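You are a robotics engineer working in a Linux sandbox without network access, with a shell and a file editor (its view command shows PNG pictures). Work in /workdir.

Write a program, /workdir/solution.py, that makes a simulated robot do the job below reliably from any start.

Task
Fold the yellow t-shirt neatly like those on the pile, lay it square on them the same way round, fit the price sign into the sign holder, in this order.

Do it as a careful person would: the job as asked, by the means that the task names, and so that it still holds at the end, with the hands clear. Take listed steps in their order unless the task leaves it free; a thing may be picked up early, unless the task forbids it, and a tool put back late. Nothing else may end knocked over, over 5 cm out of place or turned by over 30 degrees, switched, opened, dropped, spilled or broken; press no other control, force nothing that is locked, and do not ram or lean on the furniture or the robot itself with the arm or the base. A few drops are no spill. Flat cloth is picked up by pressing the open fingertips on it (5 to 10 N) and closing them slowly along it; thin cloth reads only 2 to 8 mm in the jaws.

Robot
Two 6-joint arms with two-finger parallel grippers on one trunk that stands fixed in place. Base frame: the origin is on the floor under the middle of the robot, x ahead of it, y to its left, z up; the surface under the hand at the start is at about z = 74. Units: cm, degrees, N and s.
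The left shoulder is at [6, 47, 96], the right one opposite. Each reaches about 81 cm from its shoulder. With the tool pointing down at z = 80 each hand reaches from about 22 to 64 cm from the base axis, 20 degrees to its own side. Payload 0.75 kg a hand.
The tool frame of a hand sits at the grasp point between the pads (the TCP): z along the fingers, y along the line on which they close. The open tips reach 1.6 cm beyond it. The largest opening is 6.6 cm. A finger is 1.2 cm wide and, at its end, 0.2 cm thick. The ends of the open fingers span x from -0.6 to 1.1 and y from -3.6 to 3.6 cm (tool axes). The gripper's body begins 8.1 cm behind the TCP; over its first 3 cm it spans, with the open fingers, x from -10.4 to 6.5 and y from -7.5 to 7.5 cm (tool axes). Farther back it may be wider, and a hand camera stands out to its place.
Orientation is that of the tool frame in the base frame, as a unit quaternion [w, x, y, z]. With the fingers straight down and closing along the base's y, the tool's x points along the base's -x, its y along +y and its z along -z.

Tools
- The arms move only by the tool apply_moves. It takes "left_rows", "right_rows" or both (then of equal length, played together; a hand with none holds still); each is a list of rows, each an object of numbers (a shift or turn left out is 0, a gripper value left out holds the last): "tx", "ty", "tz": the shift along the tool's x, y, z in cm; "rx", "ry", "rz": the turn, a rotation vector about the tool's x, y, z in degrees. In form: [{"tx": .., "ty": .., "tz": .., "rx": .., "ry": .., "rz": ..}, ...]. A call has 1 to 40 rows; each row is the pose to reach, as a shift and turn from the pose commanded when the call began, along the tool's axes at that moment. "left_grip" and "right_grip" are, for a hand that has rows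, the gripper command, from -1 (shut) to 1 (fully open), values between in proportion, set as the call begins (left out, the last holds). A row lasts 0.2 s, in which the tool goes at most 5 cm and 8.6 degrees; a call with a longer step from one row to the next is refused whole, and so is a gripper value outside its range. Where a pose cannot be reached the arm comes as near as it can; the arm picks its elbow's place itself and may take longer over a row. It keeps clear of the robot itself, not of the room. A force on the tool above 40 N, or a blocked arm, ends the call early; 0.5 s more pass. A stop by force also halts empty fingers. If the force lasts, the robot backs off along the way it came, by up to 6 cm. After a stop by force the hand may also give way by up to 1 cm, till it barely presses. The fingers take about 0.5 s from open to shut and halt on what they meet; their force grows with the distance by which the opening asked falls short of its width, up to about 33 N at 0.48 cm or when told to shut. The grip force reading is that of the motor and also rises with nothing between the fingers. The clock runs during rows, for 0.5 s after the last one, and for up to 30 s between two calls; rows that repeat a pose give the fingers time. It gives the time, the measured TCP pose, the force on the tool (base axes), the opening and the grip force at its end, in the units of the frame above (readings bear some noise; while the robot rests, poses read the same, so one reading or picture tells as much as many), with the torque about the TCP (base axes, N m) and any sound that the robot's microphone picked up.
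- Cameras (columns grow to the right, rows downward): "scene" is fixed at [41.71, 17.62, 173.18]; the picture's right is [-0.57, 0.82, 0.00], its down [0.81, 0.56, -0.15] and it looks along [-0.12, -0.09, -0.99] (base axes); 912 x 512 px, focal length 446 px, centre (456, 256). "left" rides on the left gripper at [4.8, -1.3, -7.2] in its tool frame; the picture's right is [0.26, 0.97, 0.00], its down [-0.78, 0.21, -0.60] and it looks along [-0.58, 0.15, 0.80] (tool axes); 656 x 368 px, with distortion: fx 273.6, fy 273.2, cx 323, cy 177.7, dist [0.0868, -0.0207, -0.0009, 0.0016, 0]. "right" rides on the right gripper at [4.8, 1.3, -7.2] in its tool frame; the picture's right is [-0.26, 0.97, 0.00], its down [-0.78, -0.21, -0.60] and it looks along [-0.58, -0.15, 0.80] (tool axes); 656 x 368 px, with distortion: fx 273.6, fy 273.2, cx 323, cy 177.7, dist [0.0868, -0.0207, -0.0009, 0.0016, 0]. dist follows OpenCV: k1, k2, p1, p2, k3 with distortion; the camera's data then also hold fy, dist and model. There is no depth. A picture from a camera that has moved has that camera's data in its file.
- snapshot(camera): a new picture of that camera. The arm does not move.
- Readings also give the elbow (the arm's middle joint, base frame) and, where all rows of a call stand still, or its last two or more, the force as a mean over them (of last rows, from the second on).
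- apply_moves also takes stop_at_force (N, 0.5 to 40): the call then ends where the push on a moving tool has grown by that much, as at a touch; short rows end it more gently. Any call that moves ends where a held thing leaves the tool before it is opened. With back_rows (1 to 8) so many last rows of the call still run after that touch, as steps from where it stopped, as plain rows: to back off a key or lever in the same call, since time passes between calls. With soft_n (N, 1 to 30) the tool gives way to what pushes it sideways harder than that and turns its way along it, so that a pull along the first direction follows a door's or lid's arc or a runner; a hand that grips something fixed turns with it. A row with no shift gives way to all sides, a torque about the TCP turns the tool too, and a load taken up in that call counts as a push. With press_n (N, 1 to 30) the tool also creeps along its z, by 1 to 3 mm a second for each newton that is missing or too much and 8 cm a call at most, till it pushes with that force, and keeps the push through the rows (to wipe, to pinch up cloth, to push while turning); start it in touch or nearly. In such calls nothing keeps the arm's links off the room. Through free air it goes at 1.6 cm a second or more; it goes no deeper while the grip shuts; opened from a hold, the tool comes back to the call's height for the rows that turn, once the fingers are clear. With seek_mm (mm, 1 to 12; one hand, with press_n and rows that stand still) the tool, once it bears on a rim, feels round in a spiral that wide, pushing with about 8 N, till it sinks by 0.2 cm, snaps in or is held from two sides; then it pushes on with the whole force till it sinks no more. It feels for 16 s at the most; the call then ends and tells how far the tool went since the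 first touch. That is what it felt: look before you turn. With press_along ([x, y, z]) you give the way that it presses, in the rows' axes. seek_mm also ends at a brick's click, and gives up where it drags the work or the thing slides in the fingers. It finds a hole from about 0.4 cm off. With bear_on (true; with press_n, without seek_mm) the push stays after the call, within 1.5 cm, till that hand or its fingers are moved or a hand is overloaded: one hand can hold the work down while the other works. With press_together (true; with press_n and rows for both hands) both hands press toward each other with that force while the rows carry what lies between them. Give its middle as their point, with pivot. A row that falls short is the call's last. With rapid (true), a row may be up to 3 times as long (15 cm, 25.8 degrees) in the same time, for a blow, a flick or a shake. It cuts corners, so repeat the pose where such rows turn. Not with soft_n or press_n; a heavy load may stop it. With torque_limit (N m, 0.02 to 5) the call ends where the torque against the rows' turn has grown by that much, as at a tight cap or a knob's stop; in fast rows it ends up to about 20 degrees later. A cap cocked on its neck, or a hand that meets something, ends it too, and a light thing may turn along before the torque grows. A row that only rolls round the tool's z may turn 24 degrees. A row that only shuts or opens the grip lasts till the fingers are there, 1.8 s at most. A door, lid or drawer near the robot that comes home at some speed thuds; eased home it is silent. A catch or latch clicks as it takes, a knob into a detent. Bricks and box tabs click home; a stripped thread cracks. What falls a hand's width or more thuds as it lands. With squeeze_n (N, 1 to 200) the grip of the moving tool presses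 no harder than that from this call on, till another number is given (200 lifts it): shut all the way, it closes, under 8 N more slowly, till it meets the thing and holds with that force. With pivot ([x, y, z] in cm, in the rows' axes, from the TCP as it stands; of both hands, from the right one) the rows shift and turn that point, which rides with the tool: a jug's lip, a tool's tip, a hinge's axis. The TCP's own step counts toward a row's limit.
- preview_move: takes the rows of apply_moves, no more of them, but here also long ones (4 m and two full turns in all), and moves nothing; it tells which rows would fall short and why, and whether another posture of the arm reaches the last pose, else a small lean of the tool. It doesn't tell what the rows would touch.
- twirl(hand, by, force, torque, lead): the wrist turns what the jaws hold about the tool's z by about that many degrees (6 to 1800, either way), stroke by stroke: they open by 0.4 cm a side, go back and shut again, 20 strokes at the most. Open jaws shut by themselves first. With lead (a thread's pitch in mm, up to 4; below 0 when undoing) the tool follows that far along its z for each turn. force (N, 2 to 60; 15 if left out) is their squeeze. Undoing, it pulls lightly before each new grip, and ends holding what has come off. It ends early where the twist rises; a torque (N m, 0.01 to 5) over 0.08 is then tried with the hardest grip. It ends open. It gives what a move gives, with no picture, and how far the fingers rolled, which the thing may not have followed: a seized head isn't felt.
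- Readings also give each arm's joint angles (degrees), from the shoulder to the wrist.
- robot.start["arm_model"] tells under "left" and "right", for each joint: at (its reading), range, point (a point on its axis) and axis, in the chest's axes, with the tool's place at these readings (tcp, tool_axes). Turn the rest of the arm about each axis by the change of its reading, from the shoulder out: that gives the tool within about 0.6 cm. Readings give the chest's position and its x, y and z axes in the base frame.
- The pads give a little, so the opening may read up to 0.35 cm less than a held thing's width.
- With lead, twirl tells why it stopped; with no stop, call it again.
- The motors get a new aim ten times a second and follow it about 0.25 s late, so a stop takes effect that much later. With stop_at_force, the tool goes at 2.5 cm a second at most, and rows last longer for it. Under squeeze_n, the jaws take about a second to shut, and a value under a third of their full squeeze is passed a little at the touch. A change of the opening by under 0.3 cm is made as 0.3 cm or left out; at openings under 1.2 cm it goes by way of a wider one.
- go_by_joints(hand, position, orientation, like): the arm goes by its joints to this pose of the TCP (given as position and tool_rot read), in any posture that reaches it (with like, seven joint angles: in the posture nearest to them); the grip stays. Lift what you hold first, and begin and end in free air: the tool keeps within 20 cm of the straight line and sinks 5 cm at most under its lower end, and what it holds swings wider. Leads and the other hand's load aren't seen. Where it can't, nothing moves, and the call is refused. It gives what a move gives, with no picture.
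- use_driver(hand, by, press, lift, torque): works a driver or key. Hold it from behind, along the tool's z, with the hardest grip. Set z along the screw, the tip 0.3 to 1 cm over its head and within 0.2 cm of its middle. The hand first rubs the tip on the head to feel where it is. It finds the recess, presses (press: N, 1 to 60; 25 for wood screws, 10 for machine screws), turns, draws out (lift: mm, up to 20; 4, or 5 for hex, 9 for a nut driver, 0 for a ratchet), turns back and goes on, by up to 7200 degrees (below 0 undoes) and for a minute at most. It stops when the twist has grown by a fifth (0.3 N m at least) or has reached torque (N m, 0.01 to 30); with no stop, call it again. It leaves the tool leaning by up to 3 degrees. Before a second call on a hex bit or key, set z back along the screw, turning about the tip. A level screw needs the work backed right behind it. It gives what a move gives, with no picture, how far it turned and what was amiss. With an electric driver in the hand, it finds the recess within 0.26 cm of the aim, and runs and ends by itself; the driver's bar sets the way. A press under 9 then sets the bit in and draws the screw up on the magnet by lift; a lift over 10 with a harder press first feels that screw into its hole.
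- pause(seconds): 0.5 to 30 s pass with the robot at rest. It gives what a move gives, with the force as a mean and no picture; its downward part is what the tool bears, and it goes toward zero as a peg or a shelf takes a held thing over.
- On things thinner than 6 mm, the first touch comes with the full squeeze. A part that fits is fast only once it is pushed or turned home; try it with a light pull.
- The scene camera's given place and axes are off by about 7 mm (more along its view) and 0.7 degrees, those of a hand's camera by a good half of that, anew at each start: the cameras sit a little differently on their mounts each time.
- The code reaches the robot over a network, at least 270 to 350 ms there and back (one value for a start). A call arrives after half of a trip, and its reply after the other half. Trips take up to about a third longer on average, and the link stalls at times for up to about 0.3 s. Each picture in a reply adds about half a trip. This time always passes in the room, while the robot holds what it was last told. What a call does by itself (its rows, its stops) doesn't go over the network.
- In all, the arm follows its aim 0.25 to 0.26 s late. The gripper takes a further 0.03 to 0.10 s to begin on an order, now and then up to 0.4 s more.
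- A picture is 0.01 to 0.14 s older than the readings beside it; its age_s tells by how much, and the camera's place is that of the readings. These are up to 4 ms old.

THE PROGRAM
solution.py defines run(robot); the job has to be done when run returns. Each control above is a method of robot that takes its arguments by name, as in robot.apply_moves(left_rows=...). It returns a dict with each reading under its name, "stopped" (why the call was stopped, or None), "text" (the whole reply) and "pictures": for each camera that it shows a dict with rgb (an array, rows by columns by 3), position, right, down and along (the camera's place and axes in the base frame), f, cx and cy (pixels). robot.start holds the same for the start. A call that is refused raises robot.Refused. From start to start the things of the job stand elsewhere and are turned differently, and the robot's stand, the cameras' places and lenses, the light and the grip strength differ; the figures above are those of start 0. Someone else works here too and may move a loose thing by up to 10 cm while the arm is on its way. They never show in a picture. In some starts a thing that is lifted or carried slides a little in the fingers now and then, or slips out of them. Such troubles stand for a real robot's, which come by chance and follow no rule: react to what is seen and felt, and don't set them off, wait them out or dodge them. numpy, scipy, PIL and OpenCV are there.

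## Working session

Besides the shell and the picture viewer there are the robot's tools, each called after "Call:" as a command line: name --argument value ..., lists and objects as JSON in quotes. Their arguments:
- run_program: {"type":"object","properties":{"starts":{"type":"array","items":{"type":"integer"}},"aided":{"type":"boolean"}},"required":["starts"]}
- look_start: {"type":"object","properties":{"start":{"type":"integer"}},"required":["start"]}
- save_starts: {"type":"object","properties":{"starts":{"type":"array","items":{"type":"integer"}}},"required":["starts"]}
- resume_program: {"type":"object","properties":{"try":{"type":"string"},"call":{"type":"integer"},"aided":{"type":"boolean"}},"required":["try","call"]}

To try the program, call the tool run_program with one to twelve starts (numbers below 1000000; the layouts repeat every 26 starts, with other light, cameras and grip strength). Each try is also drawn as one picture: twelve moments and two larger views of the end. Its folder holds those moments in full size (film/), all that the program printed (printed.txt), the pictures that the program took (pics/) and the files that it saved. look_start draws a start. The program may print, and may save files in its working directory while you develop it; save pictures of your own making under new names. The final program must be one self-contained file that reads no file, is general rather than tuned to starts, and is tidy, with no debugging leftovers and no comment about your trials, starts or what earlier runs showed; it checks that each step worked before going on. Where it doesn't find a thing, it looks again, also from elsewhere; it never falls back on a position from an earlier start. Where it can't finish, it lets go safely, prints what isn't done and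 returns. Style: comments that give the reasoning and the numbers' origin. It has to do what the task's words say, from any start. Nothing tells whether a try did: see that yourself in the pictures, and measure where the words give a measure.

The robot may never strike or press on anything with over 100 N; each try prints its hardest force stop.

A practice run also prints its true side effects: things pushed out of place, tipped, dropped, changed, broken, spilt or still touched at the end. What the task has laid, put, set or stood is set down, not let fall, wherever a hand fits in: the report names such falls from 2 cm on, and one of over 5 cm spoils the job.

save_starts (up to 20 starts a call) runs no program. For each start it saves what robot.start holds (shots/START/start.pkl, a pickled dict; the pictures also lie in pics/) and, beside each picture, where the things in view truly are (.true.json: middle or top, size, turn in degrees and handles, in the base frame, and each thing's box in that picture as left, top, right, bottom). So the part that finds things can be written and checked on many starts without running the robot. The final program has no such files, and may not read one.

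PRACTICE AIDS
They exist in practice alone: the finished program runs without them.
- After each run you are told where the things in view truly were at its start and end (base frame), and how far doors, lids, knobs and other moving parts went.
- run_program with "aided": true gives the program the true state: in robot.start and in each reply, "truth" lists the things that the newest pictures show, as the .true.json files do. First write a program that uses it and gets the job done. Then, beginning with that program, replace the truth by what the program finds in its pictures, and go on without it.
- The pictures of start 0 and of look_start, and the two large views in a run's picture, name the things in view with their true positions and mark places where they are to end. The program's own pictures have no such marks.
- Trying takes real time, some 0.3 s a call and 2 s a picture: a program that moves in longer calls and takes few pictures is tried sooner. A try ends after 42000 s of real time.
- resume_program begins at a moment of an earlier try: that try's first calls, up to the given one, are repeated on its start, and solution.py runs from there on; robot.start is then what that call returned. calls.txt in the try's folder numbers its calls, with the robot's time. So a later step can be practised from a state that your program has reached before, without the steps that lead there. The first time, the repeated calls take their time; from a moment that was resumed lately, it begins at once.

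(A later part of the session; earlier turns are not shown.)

```bash
cd /workdir && cat src/p3.py
```

```text
# ---------------------------------------------------------------- pictures

class Camera:
    """The camera of a picture, shifted and turned from where the picture says it is."""

    def __init__(self, picture, shift=np.zeros(3), turn=Rot.identity()):
        self.position = np.array(picture["position"], float) + shift
        self.axes = turn.apply([picture["right"], picture["down"], picture["along"]])
        self.focal = vec(picture["f"], picture.get("fy", picture["f"]))
        self.centre = vec(picture["cx"], picture["cy"])
        self.dist = picture.get("dist")

    def project(self, points):
        own = (points - self.position) @ self.axes.T
        xy = own[..., :2] / np.maximum(own[..., 2:], 1e-3)
        if self.dist is not None:
            k1, k2, p1, p2, k3 = self.dist
            x, y = xy[..., 0], xy[..., 1]
            r2 = np.minimum(x * x + y * y, 3.0)       # the model folds back beyond the picture
            radial = 1 + k1 * r2 + k2 * r2 ** 2 + k3 * r2 ** 3
            xy = np.stack([x * radial + 2 * p1 * x * y + p2 * (r2 + 2 * x * x),
                           y * radial + p1 * (r2 + 2 * y * y) + 2 * p2 * x * y], -1)
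        return xy * self.focal + self.centre


class View(Camera):
    """A picture, sorted into the colours of the job."""

    def __init__(self, picture, shift=np.zeros(3), turn=Rot.identity()):
        super().__init__(picture, shift, turn)
        # Colour ratios are taken relative to the green table's, which cancels the camera's
        # colour cast and most of the shadows.
        rgb = cv2.GaussianBlur(picture["rgb"].astype(np.float32), (0, 0), 0.7)
        r, g, b = np.moveaxis(np.log(rgb + 4), -1, 0)
        ratios = np.stack([r - g, b - g, g], -1)
        greenish = (r - g < -0.1) & (b - g < -0.05) & (rgb[..., 1] > 50)
        table_colour = np.median(ratios[greenish], axis=0) if greenish.mean() > 0.02 else vec(-0.19, -0.25, 4.8)
        red, blue, light = np.moveaxis(ratios - table_colour, -1, 0).astype(np.float32)
        # Clusters as (red, blue): table (0, 0), cloth (0.4, -0.4), holder (0.7, -0.05), sign and
        # robot (0.3, 0.2), the print's mountain (0.1, 0.6) and sun (1.05, -0.15).
        neutral = ramp(blue + 0.5 * red, 0.08, 0.26) * ramp(red, 0.60, 0.45) * ramp(blue - red, 0.45, 0.30)
        self.maps = {
            "table": ramp(red, 0.26, 0.10) * ramp(red, -0.26, -0.16) * ramp(blue, 0.20, 0.10),
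            "cloth": ramp(red, 0.12, 0.30) * ramp(blue + 1.3 * np.maximum(red - 0.42, 0), -0.05, -0.25),
            "holder": ramp(red, 0.25, 0.55) * ramp(blue, -0.32, -0.20) * ramp(light, -0.05, -0.25),
            "grey": neutral * ramp(light, 0.25, 0.05),
            "sign": ramp(red, 0.06, 0.24) * ramp(red, 0.60, 0.45) * ramp(blue, -0.15, -0.02) * ramp(light, -0.1, -0.4),
            "mountain": ramp(blue, 0.35, 0.50) * ramp(light, -1.0, -0.8),
            "sun": ramp(red, 0.75, 0.90) * ramp(light, -0.65, -0.50),
            "light": light,
        }

    def sample(self, colour, points):
        """How much the picture shows of a colour at these points; NaN where they are out of view."""
        uv = self.project(points)
        return ndimage.map_coordinates(self.maps[colour], [uv[..., 1], uv[..., 0]], order=1, cval=np.nan)

    def sees(self, points):
        return ~np.isnan(self.sample("table", points))


class Chart:
    """A grid over the ground that the arms can reach, to see pictures as from straight above."""
    STEP = 0.25
    POINTS = np.stack(np.meshgrid(np.arange(15, 95, STEP), np.arange(-50, 75, STEP), 0.0, indexing="ij"), -1)[:, :, 0]

    @classmethod
    def of(cls, view, colour, z):
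        return view.sample(colour, cls.POINTS + UP * z)

    @classmethod
    def cells(cls, points):
        cells = np.round((points - cls.POINTS[0, 0])[..., :2] / cls.STEP).astype(np.int32)
        return np.clip(cells, 0, np.array(cls.POINTS.shape[:2], np.int32) - 1)

    @classmethod
    def read(cls, chart, points):
        return chart[tuple(np.moveaxis(cls.cells(points), -1, 0))]

    @classmethod
    def blobs(cls, mask, least):
        """The connected parts of at least that area (cm2), each as its points, largest first."""
        labels, count = ndimage.label(mask)
        sizes = np.bincount(labels.ravel(), minlength=count + 1) * cls.STEP ** 2
        return [cls.POINTS[labels == k] for k in np.argsort(-sizes) if k and sizes[k] >= least]


class Outline:
    """The edge of an upright prism, to be matched against the edge of a colour in a picture.

    corners run counter-clockwise in the thing's own frame. A side that faces the camera ends in
    the picture at the thing's foot, any other at its top.
    """

    def __init__(self, colour, corners, foot, top, closed=True, spacing=0.5):
        corners = np.array(corners, float)
        points, normals = [], []
        for a, b in list(zip(corners, np.roll(corners, -1, 0)))[:None if closed else -1]:
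            count = max(1, round(np.linalg.norm(b - a) / spacing))
            points += [[*(a + (b - a) * (i + 0.5) / count), 0] for i in range(count)]
            normals += [unit(vec(b[1] - a[1], a[0] - b[0], 0))] * count
        self.colour, self.foot, self.top = colour, foot, top
        self.corners, self.points, self.normals = np.pad(corners, ((0, 0), (0, 1))), np.array(points), np.array(normals)

    def edge(self, view, place):
        """Points along the edge as the camera sees it, and the outward directions there."""
        points = place.to_base(self.points)
        normals = place.to_base(self.normals) - place.origin
        points[:, 2] = np.where(np.sum((view.position - points) * normals, -1) > 0, self.foot, self.top)
        return points, normals

    def contrast(self, view, place, band):
        """Per edge point, the colour's share just inside minus just outside; NaN if unseen."""
        points, normals = self.edge(view, place)
        steps = np.array([-1, -0.6, -0.2, 0.2, 0.6, 1])[:, None, None] * band
        shares = view.sample(self.colour, points + normals * steps)
        return shares[:3].mean(0) - shares[3:].mean(0)

    def match(self, view, place, band):
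        """The share of the edge that is in view, and its mean contrast there."""
        contrast = self.contrast(view, place, band)
        seen = ~np.isnan(contrast)
        return seen.mean(), contrast[seen].mean() if seen.any() else 0.0


class Block(Outline):
    """The outline of a small box, whose upright edges are a large part of what is seen."""

    def edge(self, view, place):
        rays = np.vstack([place.to_base(self.corners + UP * z) for z in (self.foot, self.top)]) - view.position
        level = view.position + rays * (self.top - view.position[2]) / rays[:, 2:]
        hull = level[cv2.convexHull(level[:, :2].astype(np.float32), returnPoints=False).ravel()]
        sides = np.roll(hull, -1, 0) - hull
        lengths = np.linalg.norm(sides, axis=1)
        along = (np.arange(len(self.points)) + 0.5) / len(self.points) * lengths.sum()
        side = np.searchsorted(np.cumsum(lengths), along)
        ahead = sides[side] / lengths[side, None]
        return hull[side] + ahead * (along - (np.cumsum(lengths) - lengths)[side])[:, None], np.cross(ahead, UP)


def descend(cost, start, steps):
    start = np.array(start, float)
    simplex = np.vstack([start, start + np.diag(steps)])
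    return minimize(cost, start, method="Nelder-Mead",
                    options={"initial_simplex": simplex, "xatol": 0.01, "fatol": 0.01})


def fit(view, outlines, guesses, bands):
    """The place, near one of the guesses, where the outlines match best; bands narrow in turn."""
    def cost(x, band):
        return -sum(np.nansum(outline.contrast(view, Place(x, x[2]), band)) for outline in outlines)

    size = np.linalg.norm(outlines[0].points, axis=1).mean()
    found = sorted(([*guess.origin[:2], guess.heading] for guess in guesses), key=lambda x: cost(x, bands[0]))[:4]
    for band in bands:
        fits = [descend(lambda x: cost(x, band), x, [band, band, np.degrees(band / size)]) for x in found]
        found = [min(fits, key=lambda result: result.fun).x]
    return Place(found[0], found[0][2])


def box(long, wide):
    return [(-long / 2, -wide / 2), (long / 2, -wide / 2), (long / 2, wide / 2), (-long / 2, wide / 2)]


def mirrored(right_half):
    return right_half + [(ahead, -left) for ahead, left in right_half[::-1]]


def print_outlines(neck, z):
    """The sun and the blue mountain on the chest, for a shirt with its neck points that far ahead."""
    sun = [(neck - 12 + 1.5 * np.cos(a), -2.35 + 1.5 * np.sin(a)) for a in np.arange(12) * np.pi / 6]
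    mountain = [(neck - 17.2, 0.3), (neck - 15.3, -0.6), (neck - 13, 1.0), (neck - 13, 2.4), (neck - 17.2, 5.2)]
    return [Outline("sun", sun, z, z), Outline("mountain", mountain, z, z)]


# A folded shirt from above, about the middle of its box, collar ahead.
FOLDED = mirrored([(-11, -4), (-10.3, -8.4), (0, -8.9), (8.8, -9), (9.6, -6.9), (11, -5.1), (9.9, -2)])
PILE_LOOK = [Outline("cloth", FOLDED, TABLE + 1, PILE_TOP - 0.3), *print_outlines(11, PILE_TOP)]
PACKET_LOOK = print_outlines(11, STACK_TOP)
# The spread shirt's lower half, about the middle of its hem.
FLAT_LOOK = [Outline("cloth", [(20, 15.5), (0, 15.5), (0, -15.5), (20, -15.5)], TABLE, TABLE + 0.4, closed=False)]
# The print of the doubled shirt on the pile, about the middle of its fold.
DOUBLED_LOOK = print_outlines(NECK, PILE_TOP + 1)
HOLDER_LOOK = [Block("holder", box(HOLDER_LONG, HOLDER_WIDE), TABLE + 0.5, HOLDER_TOP, spacing=0.25)]
# The lower half of the standing sign mirrors the table's green.
SIGN_LOOK = [Block("sign", box(SIGN_WIDE, SIGN_THICK), TABLE + SIGN_HIGH / 2, TABLE + SIGN_HIGH, spacing=0.2)]
SEATED_SIGN_LOOK = [Block("sign", box(SIGN_WIDE, SIGN_THICK), SLOT_FLOOR + SIGN_HIGH - 1, SLOT_FLOOR + SIGN_HIGH, spacing=0.2)]
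FALLEN_SIGN_LOOK = [Block("sign", box(SIGN_WIDE, SIGN_HIGH), TABLE + SIGN_THICK / 2, TABLE + SIGN_THICK, spacing=0.3)]


def fingertip_offset(view, empty, tip, along):
    """Where a picture shows the shut fingers' tip, less where it is read; None if it is hidden.

    The fingers are the grey wedge that the picture without hands doesn't show.
    """
    ray = tip - view.position
    place = Place(tip, heading_of(along - ray * along[2] / ray[2]))
    steps = np.arange(-6, 6, 0.1)
    own = np.stack(np.meshgrid(steps, steps, tip[2], indexing="ij"), -1)[:, :, 0]
    points = place.to_base(own)
    labels, count = ndimage.label(ndimage.binary_opening(view.sample("grey", points) - empty.sample("grey", points) > 0.4))
    if not count:
        return None
    wedge = own[labels == np.bincount(labels.ravel())[1:].argmax() + 1]
    back = wedge[:, 0].max() - wedge[:, 0]
    end = wedge[back < 0.25].mean(0)
    # The wedge widens by 0.9 cm for each cm; the gripper's body, if it hides the tip, is blunt.
    widths = [np.ptp(wedge[back < depth, 1]) for depth in (0.55, 1.55)]
    if widths[0] > 1.3 or not 0.8 < widths[1] < 3 or not view.sees(place(end[0] + 1, end[1], tip[2])[None])[0]:
        return None
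    return place(end[0] + 0.3, end[1]) - place.origin


def fit_errors(picture, sightings):
    """The errors of the scene camera (shift, turn) and of both arms, from sightings of fingertips.

    A sighting is (hand, pose as read, the tip's pixel). An arm's waist and forearm are read
    wrongly by angles that cancel at the tip when the tool points down, 64 cm from the waist's
    axis and 20 cm from the forearm's; with a straight wrist the tip is up to 3 cm off.
    """
    def misfit(x):
        camera = Camera(picture, x[:3], Rot.from_rotvec(x[3:6], degrees=True))
        errors = dict(zip(HANDS, x[6:].reshape(2, 4)))
        terms = [x[:6] / vec(0.6, 0.6, 1.0, 0.6, 0.6, 0.6)]
        for waist, roll, dx, dy in errors.values():
            terms.append([waist / 1.3, (roll + 3.2 * waist) / 0.6, dx / 0.3, dy / 0.3])
        for hand, read, pixel in sightings:
            point, turn = true_pose(hand, read, errors[hand])
            tip = point + TIP * turn.apply(UP)
            off = (camera.project(tip) - pixel) / camera.focal * (camera.position - tip)[2] / 0.15
            terms.append(off / (1 + off @ off / 9) ** 0.25)       # a stray sighting counts less
        return np.concatenate(terms)

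    x = least_squares(misfit, np.zeros(14)).x
    return (x[:3], Rot.from_rotvec(x[3:6], degrees=True)), dict(zip(HANDS, x[6:].reshape(2, 4)))


# ---------------------------------------------------------------- finding things

def table_top(view, z=TABLE):
    """The part of the chart at height z that has the table behind it."""
    green = Chart.blobs(Chart.of(view, "table", z) > 0.5, 30)
    mask = np.zeros(Chart.POINTS.shape[:2], np.uint8)
    if green:
        cells = Chart.cells(np.vstack([part for part in green if len(part) > len(green[0]) / 8]))
        cv2.fillConvexPoly(mask, cv2.convexHull(cells[:, ::-1].copy()), 1)
    return mask > 0


def best_small_thing(view, looks, blobs, band):
    """Fit each look to each blob. Gives the place that stands out best, or None."""
    found = []
    for blob in blobs:
        for look in looks:
            place = fit(view, look, [Place(blob.mean(0), heading) for heading in range(0, 180, 15)], (2 * band, band))
            seen, contrast = look[0].match(view, place, 2 * band)
            points, normals = look[0].edge(view, place)
            on_table = np.nanmean(view.sample("table", points + normals)) if seen else 0
            if seen > 0.7 and contrast > 0.48 and on_table > 0.4:
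                found.append((contrast + 0.3 * on_table, len(found), place))
    return max(found)[2] if found else None


def find_holder(view):
    brown = ndimage.binary_opening(Chart.of(view, "holder", HOLDER_TOP) > 0.5) & table_top(view, HOLDER_TOP)
    brown &= distance("right", Chart.POINTS) < 85
    blobs = [blob for blob in Chart.blobs(brown, 8) if len(blob) * Chart.STEP ** 2 < 70]
    found = best_small_thing(view, [HOLDER_LOOK], blobs, 0.4)
    return found and Place(found.origin, nearest_turn(found.heading, 90))


def fit_closely(view, near, *looks):
    """A small thing near that place in a hand camera's picture: its place and the look that fits
    it best, or twice None. Its size there tells how far behind its given place the camera is."""
    found = []
    for look in looks:
        turns = range(-30, 46, 15) if look is FALLEN_SIGN_LOOK else [0]
        guesses = [Place(near(ahead, left), near.heading + turn)
                   for ahead, left, turn in combinations(range(-2, 3), np.arange(-2, 2.1, 0.5), turns)]
        for back in np.arange(-1, 3.1, 0.5):
            moved = copy.copy(view)
            moved.position = view.position - back * view.axes[2]
            place = fit(moved, look, guesses, (0.6, 0.3, 0.15))
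            seen, contrast = look[0].match(moved, place, 0.3)
            if seen > 0.5 and contrast > 0.28:
                found.append((contrast, len(found), place, look))
    log('CLOSE', [(round(float(f[0]), 2), f[1], f[2], looks.index(f[3])) for f in sorted(found)[-1:]])  #DEV
    return max(found)[2:] if found else (None, None)


def top_edge(view, lying):
    """The fallen sign's place, headed to its top edge: its pale text lies nearer to that."""
    own = combinations(*[np.arange(-2.1, 2.11, 0.05)] * 2, [TABLE + SIGN_THICK])
    light = np.nan_to_num(view.sample("light", lying.to_base(own)), nan=-9)
    text = own[light > (np.median(light) + np.percentile(light, 98)) / 2].mean(0)
    log('TEXT', lying, text)  #DEV
    return Place(lying.origin, lying.heading + nearest_turn(0, heading_of(text), 90))


def find_sign(view, holder):
    """The place of the sign, standing or fallen; None if it isn't seen."""
    dark = (Chart.of(view, "sign", TABLE + 4) > 0.5) & ndimage.binary_erosion(table_top(view, TABLE + 4), iterations=2)
    dark &= (holder.outside(Chart.POINTS, HOLDER_LONG, HOLDER_WIDE) > 0) & (distance("right", Chart.POINTS) < 85)
    blobs = [blob for blob in Chart.blobs(ndimage.binary_opening(dark), 2.5) if len(blob) * Chart.STEP ** 2 < 45]
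    found = best_small_thing(view, [SIGN_LOOK, FALLEN_SIGN_LOOK], blobs, 0.35)
    return found and Place(found.origin, nearest_turn(found.heading, holder.heading))


def find_pile(view, near=None):
    """The pile's place, collar ahead: anywhere, or within 12 cm of where it was."""
    cloth = ndimage.binary_fill_holes(Chart.of(view, "cloth", PILE_TOP) > 0.5)
    spots = Chart.POINTS[::8, ::8][ndimage.binary_dilation(cloth, iterations=16)[::8, ::8]]
    headings = range(-180, 180, 12) if near is None else near.heading + np.arange(-36, 37, 12)
    suns = [blob.mean(0) for blob in Chart.blobs(Chart.of(view, "sun", PILE_TOP) > 0.5, 2) if len(blob) < 300]
    guesses = [Place(sun + way(heading) + 2.35 * way(heading + 90), heading) for sun in suns for heading in headings]
    guesses += [Place(spot, heading) for spot in spots for heading in headings if abs(wrap(heading)) < 50]
    guesses = [guess for guess in guesses if near is None or np.linalg.norm(guess.origin - near.origin) < 12]
    if not guesses:
        return None
    place = fit(view, PILE_LOOK, guesses, (2, 1, 0.5))
    seen, contrast = PILE_LOOK[0].match(view, place, 1)
    log('   FIND PILE', place, seen, contrast)  #DEV
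    return place if seen > 0.3 and contrast > 0.4 else None


class Likeness:
    """How the pile with the shirt on it looked at a known place, to find it again after a push."""
    POINTS = combinations(np.arange(-15, 15.1, 0.5), np.arange(-13, 13.1, 0.5), [STACK_TOP - 0.5])

    def __init__(self, view, place):
        self.colours = self.read(view, place)

    def read(self, view, place):
        return np.array([view.sample(colour, place.to_base(self.POINTS)) for colour in ("cloth", "sun", "mountain")])

    def misfit(self, view, x):
        errors = np.sum((self.read(view, Place(x, x[2])) - self.colours) ** 2 * vec(1, 3, 3)[:, None], 0)
        return 1.0 if np.isnan(errors).mean() > 0.65 else np.nanmean(errors)

    def find(self, view, near):
        guesses = ([*guess.origin[:2], guess.heading] for guess in around(near, 12, 18))
        best = min((descend(lambda x: self.misfit(view, x), x, (1, 1, 4))
                    for x in sorted(guesses, key=lambda x: self.misfit(view, x))[:4]), key=lambda result: result.fun)
        log('   LIKENESS', best.x, best.fun)  #DEV
        return Place(best.x, best.x[2]) if best.fun < 0.12 else None


def around(place, spread, turn):
    """Places within that many cm and degrees of a place."""
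    steps = np.arange(-spread, spread + 0.1, 2)
    return [Place(place(ahead, left), place.heading + angle)
            for ahead in steps for left in steps for angle in np.arange(-turn, turn + 0.1, 6)]


def loose_cloth(view, pile):
    """The points of the table that the loose shirt covers in the picture, or None."""
    cloth = ndimage.binary_opening(ndimage.binary_fill_holes(Chart.of(view, "cloth", TABLE) > 0.5), iterations=2)
    hidden = np.zeros(cloth.shape, np.uint8)
    corners = np.pad(box(PILE_LONG + 2, PILE_WIDE + 2), ((0, 0), (0, 1)))
    rays = np.vstack([pile.to_base(corners + UP * z) for z in (TABLE, PILE_TOP)]) - view.position
    shadow = view.position + rays * (TABLE - view.position[2]) / rays[:, 2:]
    cv2.fillConvexPoly(hidden, cv2.convexHull(Chart.cells(shadow)[:, ::-1].copy()), 1)
    blobs = Chart.blobs(cloth & (hidden == 0) & table_top(view), 25)
    return blobs[0] if blobs else None


def sleeve_ends(cloth, skew=0.0):
    """The right and the left sleeve's end: the two points of the cloth that lie farthest apart.

    With a skew, the right one is the outermost in a direction turned by that angle.
    """
    hull = cloth[cv2.convexHull(cloth[:, :2].astype(np.float32), returnPoints=False).ravel()]
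    gaps = np.linalg.norm(hull[:, None] - hull, axis=-1)
    right, left = sorted(hull[list(np.unravel_index(gaps.argmax(), gaps.shape))], key=lambda end: end[1])
    return hull[(hull @ way(heading_of(right - left) + skew)).argmax()], left


def whole_in_view(view, cloth):
    return all(view.sees(cloth + way(heading) * 1.5 + UP * TABLE).all() for heading in (0, 90, 180, 270))


def blob_near(view, colour, z, point, radius):
    """The largest patch of a colour whose middle is near a point, or None."""
    blobs = Chart.blobs(Chart.of(view, colour, z) > 0.5, 2)
    return next((blob for blob in blobs if np.linalg.norm(blob.mean(0) - at(point, 0)) < radius), None)


def find_flat(view, guess):
    """The middle of the line for the cross fold, if the shirt lies spread out about there."""
    hem = fit(view, FLAT_LOOK, around(Place(guess(-HALF), guess.heading), 8, 18), (2, 1, 0.5))
    seen, contrast = FLAT_LOOK[0].match(view, hem, 1)
    mountain = blob_near(view, "mountain", TABLE + 1, hem(27, 2.5), 7)
    covered = 1 - np.mean(view.sample("table", hem.to_base(combinations((8, 16, 24, 27), range(-10, 11, 5), [TABLE]))) > 0.5)
    log('FLAT', guess, hem, seen, contrast, covered, None if mountain is None else np.percentile(hem.to_own(mountain)[:, :2], [5, 50], axis=0).ravel())  #DEV
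    if seen < 0.5 or contrast < 0.4 or covered < 0.9:
        return None
    if mountain is None:
        # The shoulders, which were not held up, may lie flopped over the print. A shirt that is
        # rolled up hides it too, but is short and lies askew.
        line = Place(hem(HALF), hem.heading)
        return line if guess.to_own(line.origin)[0] < 5.5 and guess.gap(line)[1] < 14 else None
    # The mountain's foot is 25.5 cm from the hem, unless the hem is tucked under.
    tucked = 25.5 - np.percentile(hem.to_own(mountain)[:, 0], 5)
    return Place(hem(HALF - tucked * (tucked > 1.5)), hem.heading)


def find_doubled(view, guess):
    """The middle of the fold, if the shirt lies doubled about there."""
    chest = fit(view, DOUBLED_LOOK, around(guess, 4, 12), (2, 1, 0.5))
    # The fold lies about half as askew as the print.
    heading = guess.heading + 0.6 * (chest.heading - guess.heading)
    fold = Place(chest(NECK - 14) - way(heading) * (NECK - 14), heading)
    seen, contrast = DOUBLED_LOOK[1].match(view, chest, 1)
    log('DOUBLED', guess, fold, guess.to_own(fold.origin)[:2], chest.heading - guess.heading, seen, contrast)  #DEV
    return fold if seen > 0.5 and contrast > 0.3 and guess.gap(fold)[0] < 4 else None


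def packet_is_neat(view, pile):
    """Whether the print is on top as on the pile, and no cloth juts out beyond the pile's box."""
    chest = fit(view, PACKET_LOOK, around(pile, 4, 12), (2, 1, 0.5))
    seen, contrast = PACKET_LOOK[1].match(view, chest, 1)
    cloth = blob_near(view, "cloth", PILE_TOP + 1, pile.origin, 10)
    if cloth is None or seen < 0.5 or contrast < 0.25:
        return False
    juts = np.percentile(pile.outside(cloth, PILE_LONG, PILE_WIDE), 99.7)
    log('PACKET', pile.to_own(chest.origin)[:2], chest.heading - pile.heading, contrast, juts)  #DEV
    return pile.near(chest, 3.5, 15) and abs(pile.to_own(chest.origin)[1]) < 2.5 and juts < 2.5
```

```bash
cd /workdir && cat src/p4.py src/p6.py
```

```text
# ---------------------------------------------------------------- planning

RUN_UP = 2.8                    # a push starts this far from the pile, clear of the shirt's edge


def offsets(heading, aheads, lefts):
    """Offsets in a thing's frame as an array that can be added to many origins at once."""
    points = [way(heading) * ahead + way(heading + 90) * left for ahead in aheads for left in lefts]
    return np.reshape(points, (len(points), -1, 3))


def rotated(points, headings):
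    return way(headings) * points[..., :1] + way(headings + 90) * points[..., 1:2]


def follow(pile, contacts, shifts, inertia):
    """The pile's origins and headings at five stages, as a point of it is moved by each shift.

    Moved off its middle it swings round; inertia (cm2) tells how little, as measured.
    """
    headings, stages = np.full(len(shifts), pile.heading), []
    for share in np.linspace(0.2, 1, 5):
        levers = rotated(contacts, headings)
        headings = headings + np.degrees(np.cross(levers, shifts / 5)[:, 2] / (inertia + np.sum(levers ** 2, 1)))
        stages.append((pile.to_base(contacts) + shifts * share - rotated(contacts, headings), headings))
    return stages


class Stroke(NamedTuple):
    """A straight move of one hand that takes the pile along, to that place."""
    hand: str
    start: np.ndarray
    shift: np.ndarray
    heading: float
    pile: Place


class Room:
    """The table and what stands on it: tells where the shirt can be laid and pinched."""
    GRID = np.stack(np.meshgrid(np.arange(20.0, 72), np.arange(-25.0, 52), 0.0, indexing="ij"), -1).reshape(-1, 3)

    def __init__(self, view, holder, sign, pile):
        self.holder, self.sign, self.pile = holder, sign, pile
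        table = table_top(view)
        self.edge = Chart.POINTS[table][:, 0].min()
        self.unseen = ~view.sees(Chart.POINTS + UP * TABLE)
        self.off_table = ~table & ~self.unseen
        cloth = ndimage.binary_dilation(ndimage.binary_fill_holes(Chart.of(view, "cloth", TABLE) > 0.5), iterations=8)
        clutter = table & ~cloth & (Chart.of(view, "table", TABLE) < 0.3) & (self.to_pile(Chart.POINTS) > 2)
        clutter &= (self.to_holder(Chart.POINTS) > 3) & (self.to_sign(Chart.POINTS) > 4)
        clutter = ndimage.binary_opening(clutter, iterations=5)
        self.gaps = ndimage.distance_transform_edt(~clutter) * Chart.STEP if clutter.any() else np.full(table.shape, 99.0)

    def with_things(self, **places):
        room = copy.copy(self)
        vars(room).update(places)
        return room

    def to_pile(self, points):
        return self.pile.outside(points, PILE_LONG, PILE_WIDE)

    def to_holder(self, points):
        return self.holder.outside(points, HOLDER_LONG, HOLDER_WIDE)

    def to_sign(self, points):
        return np.linalg.norm((points - self.sign.origin)[..., :2], axis=-1) - SIGN_WIDE / 2

    def to_clutter(self, points):
        return Chart.read(self.gaps, points)

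    def height(self, points, margin=0.0):
        """The top of whatever is at these points, or within the margin of them."""
        return np.select([self.to_clutter(points) <= margin, self.to_sign(points) < margin,
                          self.to_pile(points) < margin, self.to_holder(points) < margin],
                         [TABLE + 10, TABLE + SIGN_HIGH, PILE_TOP, HOLDER_TOP], TABLE)

    def pinch_room(self, hand, points):
        """The room to spare (cm) for a pinch at these points; below 0 there is none."""
        surface = np.where(self.to_pile(points) < 0, PILE_TOP, TABLE)
        out = distance(hand, points)
        back = (SHOULDER[hand] - points) * vec(1, 1, 0) / out[..., None]
        best = -9.0
        for tilt in (0, 20, 30, 40, 47):
            sin, cos = np.sin(np.radians(tilt)), np.cos(np.radians(tilt))
            z = surface + TIP * cos + 0.5 * sin
            spare = reach(z, tilt) + TIP * sin - out - 1.3
            for behind in (8.1, 11.1):            # the gripper's body, 6.5 cm deep, must clear things
                under = points + back * ((behind + TIP) * sin + 6.5 * cos)
                spare = np.where(z + behind * cos - 6.5 * sin < self.height(under, 2.5) + 1, -9, spare)
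            best = np.maximum(best, spare)
        return np.minimum.reduce([best, np.abs(self.to_pile(points)) - 3.5, self.to_holder(points) - 4.5,
                                  self.to_sign(points) - 8, self.to_clutter(points) - 6,
                                  points[..., 0] - self.edge - 3, out - 24])

    def heap_place(self):
        """Where the heap's right sleeve should be pinched, with the heap to the left of it."""
        body = self.GRID + offsets(0, (-7, 7), (7, 14, 21))
        spare = np.minimum.reduce([self.pinch_room("right", self.GRID), self.pinch_room("left", self.GRID + way(80) * 21),
                                   self.to_pile(self.GRID) - 3.5, self.to_pile(body).min(0),
                                   self.to_holder(body).min(0), body[..., 0].min(0) - self.edge])
        cost = np.linalg.norm(self.GRID - vec(self.edge + 12, 14, 0), axis=1) - 5 * np.minimum(spare, 3)
        return self.GRID[(cost + 30 * Chart.read(self.unseen, body).mean(0)).argmin()]

    def flat_place(self):
        """The cost of the best place for the spread shirt, and that place: the middle of its hem."""
        right_room = np.minimum(self.pinch_room("right", self.GRID), self.to_pile(self.GRID) - 3.5)
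        seams, right_room, options = self.GRID[right_room > -2], right_room[right_room > -2], []
        for heading in range(-75, 21, 5):
            u, v = way(heading), way(heading + 90)
            hem = seams + v * SEAM - u * HALF
            hands = hem + u * SPREAD_FROM[0] + v * SPREAD_FROM[1]
            body = hem + offsets(heading, (0, 7, 14, 22), (-16, -8, 0, 8, 16))
            overhang = self.edge - body[..., 0].min(0)
            spare = np.minimum.reduce([
                right_room, self.pinch_room("left", seams + 2 * SEAM * v), self.to_pile(body).min(0) - 1,
                self.to_holder(body).min(0) - 1, 8 - overhang, hem[:, 0] - self.edge - 3, body[..., 0].min(0) - 22,
                self.to_clutter(hem + offsets(heading, (0, 16, 32), (-20, 0, 20))).min(0) - 2,
                self.to_sign(hands + offsets(heading, (22, 31), (-SLEEVE, -10, 0))).min(0) - 7,
                reach(108) - 1 - distance("right", hands - 3 * u - SLEEVE * v),
                reach(82) - distance("left", hands + 30 * u + SLEEVE * v)])
            cost = (-3 * np.minimum(spare, 2.5) - 10 * np.minimum(spare, 0) + 0.5 * np.maximum(overhang, 0)
                    + 6 * Chart.read(self.unseen, body).mean(0) + abs(heading) / 30)
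            options.append((cost.min(), heading, Place(hem[cost.argmin()], heading)))
        return min(options)[::2]

    def doubled_cost(self):
        """How near the doubled shirt comes to other things as it is laid on the pile."""
        swept = Place(self.pile(*DOUBLED), self.pile.heading).to_base(combinations((-2, 8, 16, 24), range(-24, 25, 4), [0]))
        return 3 * max(3 - self.to_sign(swept).min(), 0) + max(1 - self.to_clutter(swept).min(), 0)

    @staticmethod
    def lay_cost(origins, headings):
        """How ill the hands would reach a pile at these places, to lay the shirt on it."""
        def spare(hand, ahead, left, longest):
            return longest - distance(hand, origins + rotated(vec(DOUBLED[0] + ahead, left), headings))

        spares = [spare("left", TRAIL, DOUBLED[1] + SEAM, reach(101)), spare("right", TRAIL, DOUBLED[1] - SEAM, reach(104))]
        for hand, along in (("right", FAR_PINCH), ("left", NEAR_PINCH)):
            spares += [spare(hand, along, -6.5, reach(83, 55)), spare(hand, along, 9.6, reach(94)), spare(hand, along, -6, reach(115))]
        # An arm that comes along the crease is in the other hand's way.
        crossing = bearing("right", origins + rotated(vec(6, -CREASE), headings)) - headings
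        least = np.minimum.reduce(spares)
        return np.maximum(1.5 - least, 0) + 6 * np.maximum(-least, 0) + np.maximum(22 - crossing, 0) ** 2 / 20

    def keeps_clear(self, stages):
        """Whether the pile passes these stages without meeting anything or leaving the table."""
        def gaps(origins, headings):
            rim = origins + np.vstack([offsets(headings, np.linspace(-11.4, 11.4, 9), (-9.4, 9.4)),
                                       offsets(headings, (-11.4, 11.4), np.linspace(-7, 7, 7))])
            return np.minimum.reduce([self.to_holder(rim), self.to_sign(rim) - 2, self.to_clutter(rim) - 1]).min(0)

        least = min(0.6, gaps(self.pile.origin, self.pile.heading)[0])
        origins, headings = stages[-1]
        on_table = ~Chart.read(self.off_table, origins + offsets(headings, (-8, 8), (-6, 6))).any(0)
        return on_table & np.all([gaps(*stage) >= least for stage in stages], 0)

    def push_home(self, home):
        """The push on a side of the pile that brings it nearest to its home, or None.

        The fingers slide along a side with little friction, so pushes are square to it and short.
        """
        normals, asides, lengths = combinations((0, -90, 90), np.arange(-7, 7.1, 1), range(2, 8)).T
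        inward, levers = self.pile.heading + normals, way(normals + 90) * asides[:, None]
        starts = self.pile.to_base(levers - way(normals) * vec(PILE_LONG, PILE_WIDE, 0) / 2)
        shifts = way(inward) * lengths[:, None]
        stages = follow(self.pile, levers, shifts, 75)
        origins, headings = stages[-1]
        misses = np.hypot(np.linalg.norm(origins - home.origin, axis=1), wrap(headings - home.heading) / 6)
        free, options = self.keeps_clear(stages), []
        for hand in HANDS:
            # The gripper's body clears the packet if it points at the side to within 35 degrees.
            tool = inward + np.clip(wrap(bearing(hand, starts) - inward), -35, 35)
            behind = starts - RUN_UP * way(inward) - way(tool) * vec(0, 2, 5, 9)[:, None, None]
            good = free & (distance(hand, starts + shifts - 15 * way(tool)) < 57.5) & (np.abs(wrap(tool - bearing(hand, starts))) < 45)
            good &= (self.to_holder(behind[:2]).min(0) > 1.8) & (self.to_sign(behind).min(0) > 5) & (self.to_clutter(behind).min(0) > 6)
            cost = np.where(good, misses + np.abs(asides) / 10, np.inf)
            k = cost.argmin()
            options.append((cost[k], Stroke(hand, starts[k], shifts[k], tool[k], Place(origins[k], headings[k]))))
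        cost, stroke = min(options, key=lambda option: option[0])
        return stroke if cost < np.hypot(*home.gap(self.pile) / vec(1, 6)) - 0.3 else None

    def return_cost(self, home):
        """Grows with the number of pushes that take the pile home from here."""
        room = self
        for count in range(5):
            if home.near(room.pile, *MAY_STAY):
                return 1.2 * count
            stroke = room.push_home(home)
            if stroke is None:
                break
            room = room.with_things(pile=stroke.pile)
        return 8 if home.near(room.pile, 4.2, 25) else 30

    def cost(self, home):
        """How hard the job is with the pile where it stands."""
        return self.lay_cost(self.pile.origin, self.pile.heading) + self.flat_place()[0] + self.doubled_cost() + self.return_cost(home)

    def plan(self, home, drags=2):
        """The cost of the best plan with up to so many drags of the pile, and its first drag or None."""
        table = combinations(range(-6, 7, 3), (-5, -2.5, 0, 2.5, 5), [0], np.arange(-18, 5, 1.5), np.arange(-21, 19, 1.5), [0])
        contacts, shifts = table[:, :3], table[:, 3:]
        stages, starts = follow(self.pile, contacts, shifts, 144), self.pile.to_base(contacts)
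        origins, headings = stages[-1]
        outs = np.array([np.maximum(distance(hand, starts), distance(hand, starts + shifts)) for hand in HANDS])
        away = np.maximum(np.linalg.norm(origins - home.origin, axis=1) / MAY_STAY[0], np.abs(wrap(headings - home.heading)) / MAY_STAY[1])
        effort = (2 + 0.2 * np.linalg.norm(shifts, axis=1) + 0.15 * np.linalg.norm(contacts, axis=1) + 1.5 * (away > 0.85)
                  + 2 * np.maximum(outs.min(0) - 72, 0) + 99 * (outs.min(0) > reach(PILE_TOP + TIP, 47) + 0.3) + 99 * ~self.keeps_clear(stages))
        costs, strokes = effort + self.lay_cost(origins, headings), []
        for _ in range(6):
            k = costs.argmin()
            hand = HANDS[outs[:, k].argmin()]
            strokes.append((effort[k], Stroke(hand, starts[k], shifts[k], bearing(hand, starts[k]), Place(origins[k], headings[k]))))
            costs[np.linalg.norm(origins - origins[k], axis=1) < 3] = np.inf
        plans = [(self.cost(home), None)] + [(cost + self.with_things(pile=stroke.pile).cost(home), stroke) for cost, stroke in strokes]
        if drags > 1 and min(plan[0] for plan in plans) > 12:
            plans += [(cost + self.with_things(pile=stroke.pile).plan(home, 1)[0], stroke) for cost, stroke in strokes]
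        return min(plans, key=lambda plan: plan[0])

    def ease(self, pose):
        """The room to spare (cm; 10 degrees count as 1) for the right hand in a pose near the table."""
        point, turn = pose
        spare, bend = posture("right", point, turn)
        body = point + turn.apply(combinations((-10.4, -2, 6.5), (-7.5, 0, 7.5), [-8.1]))
        tops = np.where(self.to_pile(body) < 1, STACK_TOP, self.with_things(sign=self.pile).height(body, 1))
        twist = wrap(heading_of(turn.apply([0, 1, 0])) - 90 - bearing("right", point))
        return min(spare - 0.5, (bend - 20) / 10, (114 - bend) / 10, (160 - abs(twist)) / 10,
                   distance("right", point - HAND * turn.apply(UP)) - 22, (body[:, 2] - tops).min() - 0.5)

    def sign_aside(self):
        """A place for the sign that is out of the way: at the table's edge, to the holder's right."""
        return Place(vec(self.edge + 4.5, self.holder.origin[1] - 12, 0), self.holder.heading)

    # ------------------------------------------------------------ the sign

    def sign_grip(self, place):
        """The tool's turn for a sign at that place: in its plane, tipped just enough for the holder."""
        holder = self.room.holder
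        tilt = next((tilt for tilt in range(0, 45, 5) if posture("right", holder(0, 0, 85), aim(holder.heading, tilt))[0] > 1), 45)
        return aim(place.heading, tilt)

    def close_view(self, place):
        """The right hand's view of a place, from where its open fingers frame it."""
        turn = self.sign_grip(place)
        point, turn = leaned("right", at(place.origin, 84.5) + 2 * unit(at(turn.apply([1, 0, 0]), 0)), turn, 0.5)
        if np.linalg.norm(self.arms.pose("right")[0] - point) > 25:
            self.arms.go("right", leaned("right", at(point, 95), turn))
        self.arms.go("right", leaned("right", point + UP * 3, turn), jaws=6.6)
        self.arms.settle("right", (point, turn), tries=2, step=2, hold=1)
        return self.hand_view("right")

    def straddle(self, place, top):
        """Bring the open fingers down on both sides of an upright sign, 2.2 cm below its top.
        False if they meet something on the way."""
        arms, turn = self.arms, self.sign_grip(place)
        arms.settle("right", (place(0, 0, top + 4), turn), step=2, jaws=5)
        for z in (top + 1.5, top - 0.6, top - 0.6):
            miss = place(0, 0, z) - arms.pose("right")[0]
            if not arms.go("right", (arms.aimed["right"][0] + 0.9 * miss, turn), step=1, hold=1, stop_at_force=18):
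                return False
        return np.linalg.norm(place(0, 0, top - 0.6) - arms.pose("right")[0]) < 1

    def shut_on_sign(self):
        self.arms.set_jaws({"right": 0})
        self.taken_at["right"] = self.arms.pose("right")

    def holds_sign(self, width=SIGN_THICK):
        return abs(self.arms.opening("right") - width) < 0.45

    def find_sign_again(self):
        room = self.room
        room.sign = self.find("sign", lambda view: find_sign(view, room.holder), room.sign.origin, room.holder(-10), room.holder(10))
        log('SIGN', room.sign)  #DEV

    def pick_sign(self):
        """Take the sign by its top. Gives its place, and the grip: its foot and turn in the tool's frame."""
        arms, room = self.arms, self.room
        for _ in range(8):
            view = self.close_view(room.sign)
            sign, look = fit_closely(view, room.sign, SIGN_LOOK, FALLEN_SIGN_LOOK)
            if look is FALLEN_SIGN_LOOK:
                self.stand_sign_up(top_edge(view, sign))
            elif look is SIGN_LOOK:
                sign = Place(sign.origin, nearest_turn(sign.heading, room.holder.heading))
                if self.straddle(sign, TABLE + SIGN_HIGH):
                    self.shut_on_sign()
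                    point, turn = arms.pose("right")
                    upright = aim(heading_of(turn.apply([0, 1, 0])) - 90)
                    foot = sign(0, 0, TABLE) - point
                    foot -= upright.apply([0, 1, 0]) * (foot @ upright.apply([0, 1, 0]))     # the jaws centre it
                    if self.holds_sign():
                        # Just clear of the holder, so that it can't fall far.
                        arms.go("right", (arms.aimed["right"][0] + UP * 4.5, turn), step=2.5)
                    if self.holds_sign():
                        return sign, (turn.inv().apply(foot), turn.inv() * upright)
                self.release(["right"], 6.6)
            self.find_sign_again()
        raise Trouble("the sign cannot be picked up")

    def stand_sign_up(self, lying):
        """Take the fallen sign across its width, and stand it aside with the hand tipped the other
        way. Where the arm has no room for that, the sign is laid there with its top toward the arm."""
        arms, room = self.arms, self.room
        goal, options = room.sign_aside(), []
        for tilt, roll in combinations(range(-30, 51, 5), (0, 180)):
            point, turn = touching(lying(1, 0, TABLE + 0.1), lying.heading + 180, tilt)
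            point = point + UP * max(TABLE + 0.1 - point[2] + TIP * np.cos(np.radians(tilt)), 0)
            pick = (point, turn * Rot.from_euler("z", roll, degrees=True))
            foot, ease = lying(-SIGN_HIGH / 2, 0, TABLE + SIGN_THICK / 2) - point, room.ease(pick)
            for upright, yaw in combinations((0, 1), range(0, 360, 20)) if ease > 0 else ():
                change = Rot.from_euler("z", yaw, degrees=True) * Rot.from_rotvec(-90 * upright * lying.left, degrees=True)
                put = (goal(0, 0, TABLE + SIGN_THICK / 2 * (1 - upright)) - change.apply(foot), change * pick[1])
                spare, askew = min(ease, room.ease(put)), abs(wrap(lying.heading + yaw + 180 - bearing("right", goal.origin)))
                if spare > 0:
                    options.append((min(spare, 1.5) + (3 if upright else -askew / 30) - change.magnitude() / 5, len(options), pick, put))
        if not options:
            raise Trouble("the fallen sign lies out of reach")
        pick, put = max(options)[2:]
        log('STAND UP', pick[0], pick[1].apply(UP), put[0], put[1].apply(UP))  #DEV
        arms.touch_down({"right": pick}, {"right": 6.6})
        self.shut_on_sign()
        # If the jaws tip the sign onto its side, the same move still brings its top up.
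        if self.holds_sign(SIGN_WIDE) or self.holds_sign():
            arms.go("right", *[leaned("right", at(point, 84), turn, 0.5) for point, turn in (pick, put)], step=3)
            self.set_down(put)
            room.sign = goal
        else:
            self.release(["right"], 6.6)

    def set_down(self, pose):
        """Lower the sign till it rests on the table, with the hand in this pose, and let go."""
        arms = self.arms
        arms.settle("right", (pose[0] + UP * 0.8, pose[1]), tries=1, step=1.5)
        arms.play({"right": [arms.aimed["right"]] * 5}, **arms.pressing("right", 3))
        self.release(["right"], 6.6)

    @staticmethod
    def sign_pose(place, z, grip, lean=Rot.identity()):
        """The tool's pose that puts the held sign's foot at that place and height."""
        foot, upright = grip
        turn = lean * aim(place.heading) * upright.inv()
        return at(place.origin, z) - turn.apply(foot), turn

    def stand_sign(self, place, grip):
        """Stand the held sign on the table, and see that it stays."""
        self.arms.go("right", self.sign_pose(place, HOLDER_TOP + 2, grip), step=3)
        if self.holds_sign():
            self.set_down(self.sign_pose(place, TABLE, grip))
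        self.room.sign = place
        self.find_sign_again()

    def insert_sign(self, slot, grip):
        """Lead the sign into the slot by one corner, which finds it from half a slot's width off.
        True if it has sunk to the slot's floor."""
        arms = self.arms

        def pose(ahead, left, z, lean):
            lean = Rot.from_rotvec(-lean * (10 * slot.left + 7 * slot.ahead), degrees=True)
            return self.sign_pose(Place(slot(ahead, left), slot.heading), z, grip, lean)

        arms.settle("right", pose(0.5, -0.6, HOLDER_TOP + 1.3, 1), tries=2, step=3)
        if not self.holds_sign():
            return False
        arms.play({"right": [arms.aimed["right"]] * 8}, **arms.pressing("right", 4))
        for ahead, left, lean in ((0.5, 0.7, 1), (-0.3, 0.4, 1), (0, 0, 0)):
            point, turn = pose(ahead, left, 0, lean)
            arms.go("right", (at(point, arms.aimed["right"][0][2]), turn), step=0.2, hold=4, **arms.pressing("right", 4))
        arms.play({"right": [arms.aimed["right"]] * 5}, **arms.pressing("right", 8))
        point, turn = arms.pose("right")
        log('FOOT', point + turn.apply(grip[0]))  #DEV
        seated = self.holds_sign() and (point + turn.apply(grip[0]))[2] < (SLOT_FLOOR + HOLDER_TOP) / 2
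        # The soft arm has been bent against the slot's side, and would spring back on letting go.
        arms.play({"right": [arms.aimed["right"]] * 8}, soft_n=1)
        return seated

    def sign_is_upright(self, slot):
        """Look at the sign in its holder, and right it if it leans in the slot's play.
        False if it isn't there."""
        for _ in range(4):
            view = self.close_view(slot)
            slot, top = fit_closely(view, slot, HOLDER_LOOK)[0] or slot, fit_closely(view, slot, SEATED_SIGN_LOOK)[0]
            log('SEATED', top and slot.to_own(top.origin))  #DEV
            if top is None:
                return False
            if abs(slot.to_own(top.origin)[1]) < 0.48:
                return True
            if self.straddle(slot, SLOT_FLOOR + SIGN_HIGH):
                self.arms.set_jaws({"right": SIGN_THICK + 0.2})
            self.release(["right"], 6.6)
        raise Trouble("the sign leans in its holder")

    def fit_sign(self):
        arms, room = self.arms, self.room
        self.find_sign_again()
        # After a miss the aim is varied by what the look at the holder may be off.
        for ahead, left in ((0, 0), (0, 0), (0.5, 0.3), (-0.5, -0.3), (0.5, -0.4), (-0.5, 0.4)):
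            slot = fit_closely(self.close_view(room.holder), room.holder, HOLDER_LOOK)[0] or room.holder
            sign, grip = self.pick_sign()
            if self.insert_sign(Place(slot(ahead, left), slot.heading), grip):
                self.release(["right"], 6.6)
                if self.sign_is_upright(slot):
                    return
                self.find_sign_again()
            else:
                arms.lift(["right"], 4, step=2)
                self.stand_sign(sign, grip)
        raise Trouble("the sign does not go into the slot")

    # ------------------------------------------------------------ the whole

    def attempt(self, what, step):
        """Carry out a step and clear the hands. If it fails, say what is not done, and why."""
        try:
            step()
        except (Trouble, self.robot.Refused) as trouble:
            print(f"Not done: {what}; {trouble}.")
            log('TROUBLE', trouble)  #DEV
            return False
        finally:
            self.let_go()
        return True


def run(robot):
    job = Job(robot)
    if job.attempt("any part of the job", job.survey):
        # The pile goes back to its place, and the sign into its holder, even if the fold fails.
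        done = [job.attempt("folding the t-shirt onto the pile", job.fold_shirt),
                job.attempt("putting the pile back in its place", job.return_pile),
                job.attempt("fitting the price sign", job.fit_sign)]
        if all(done):
            print("Done: the t-shirt lies folded on the pile, and the price sign is in its holder.")
```

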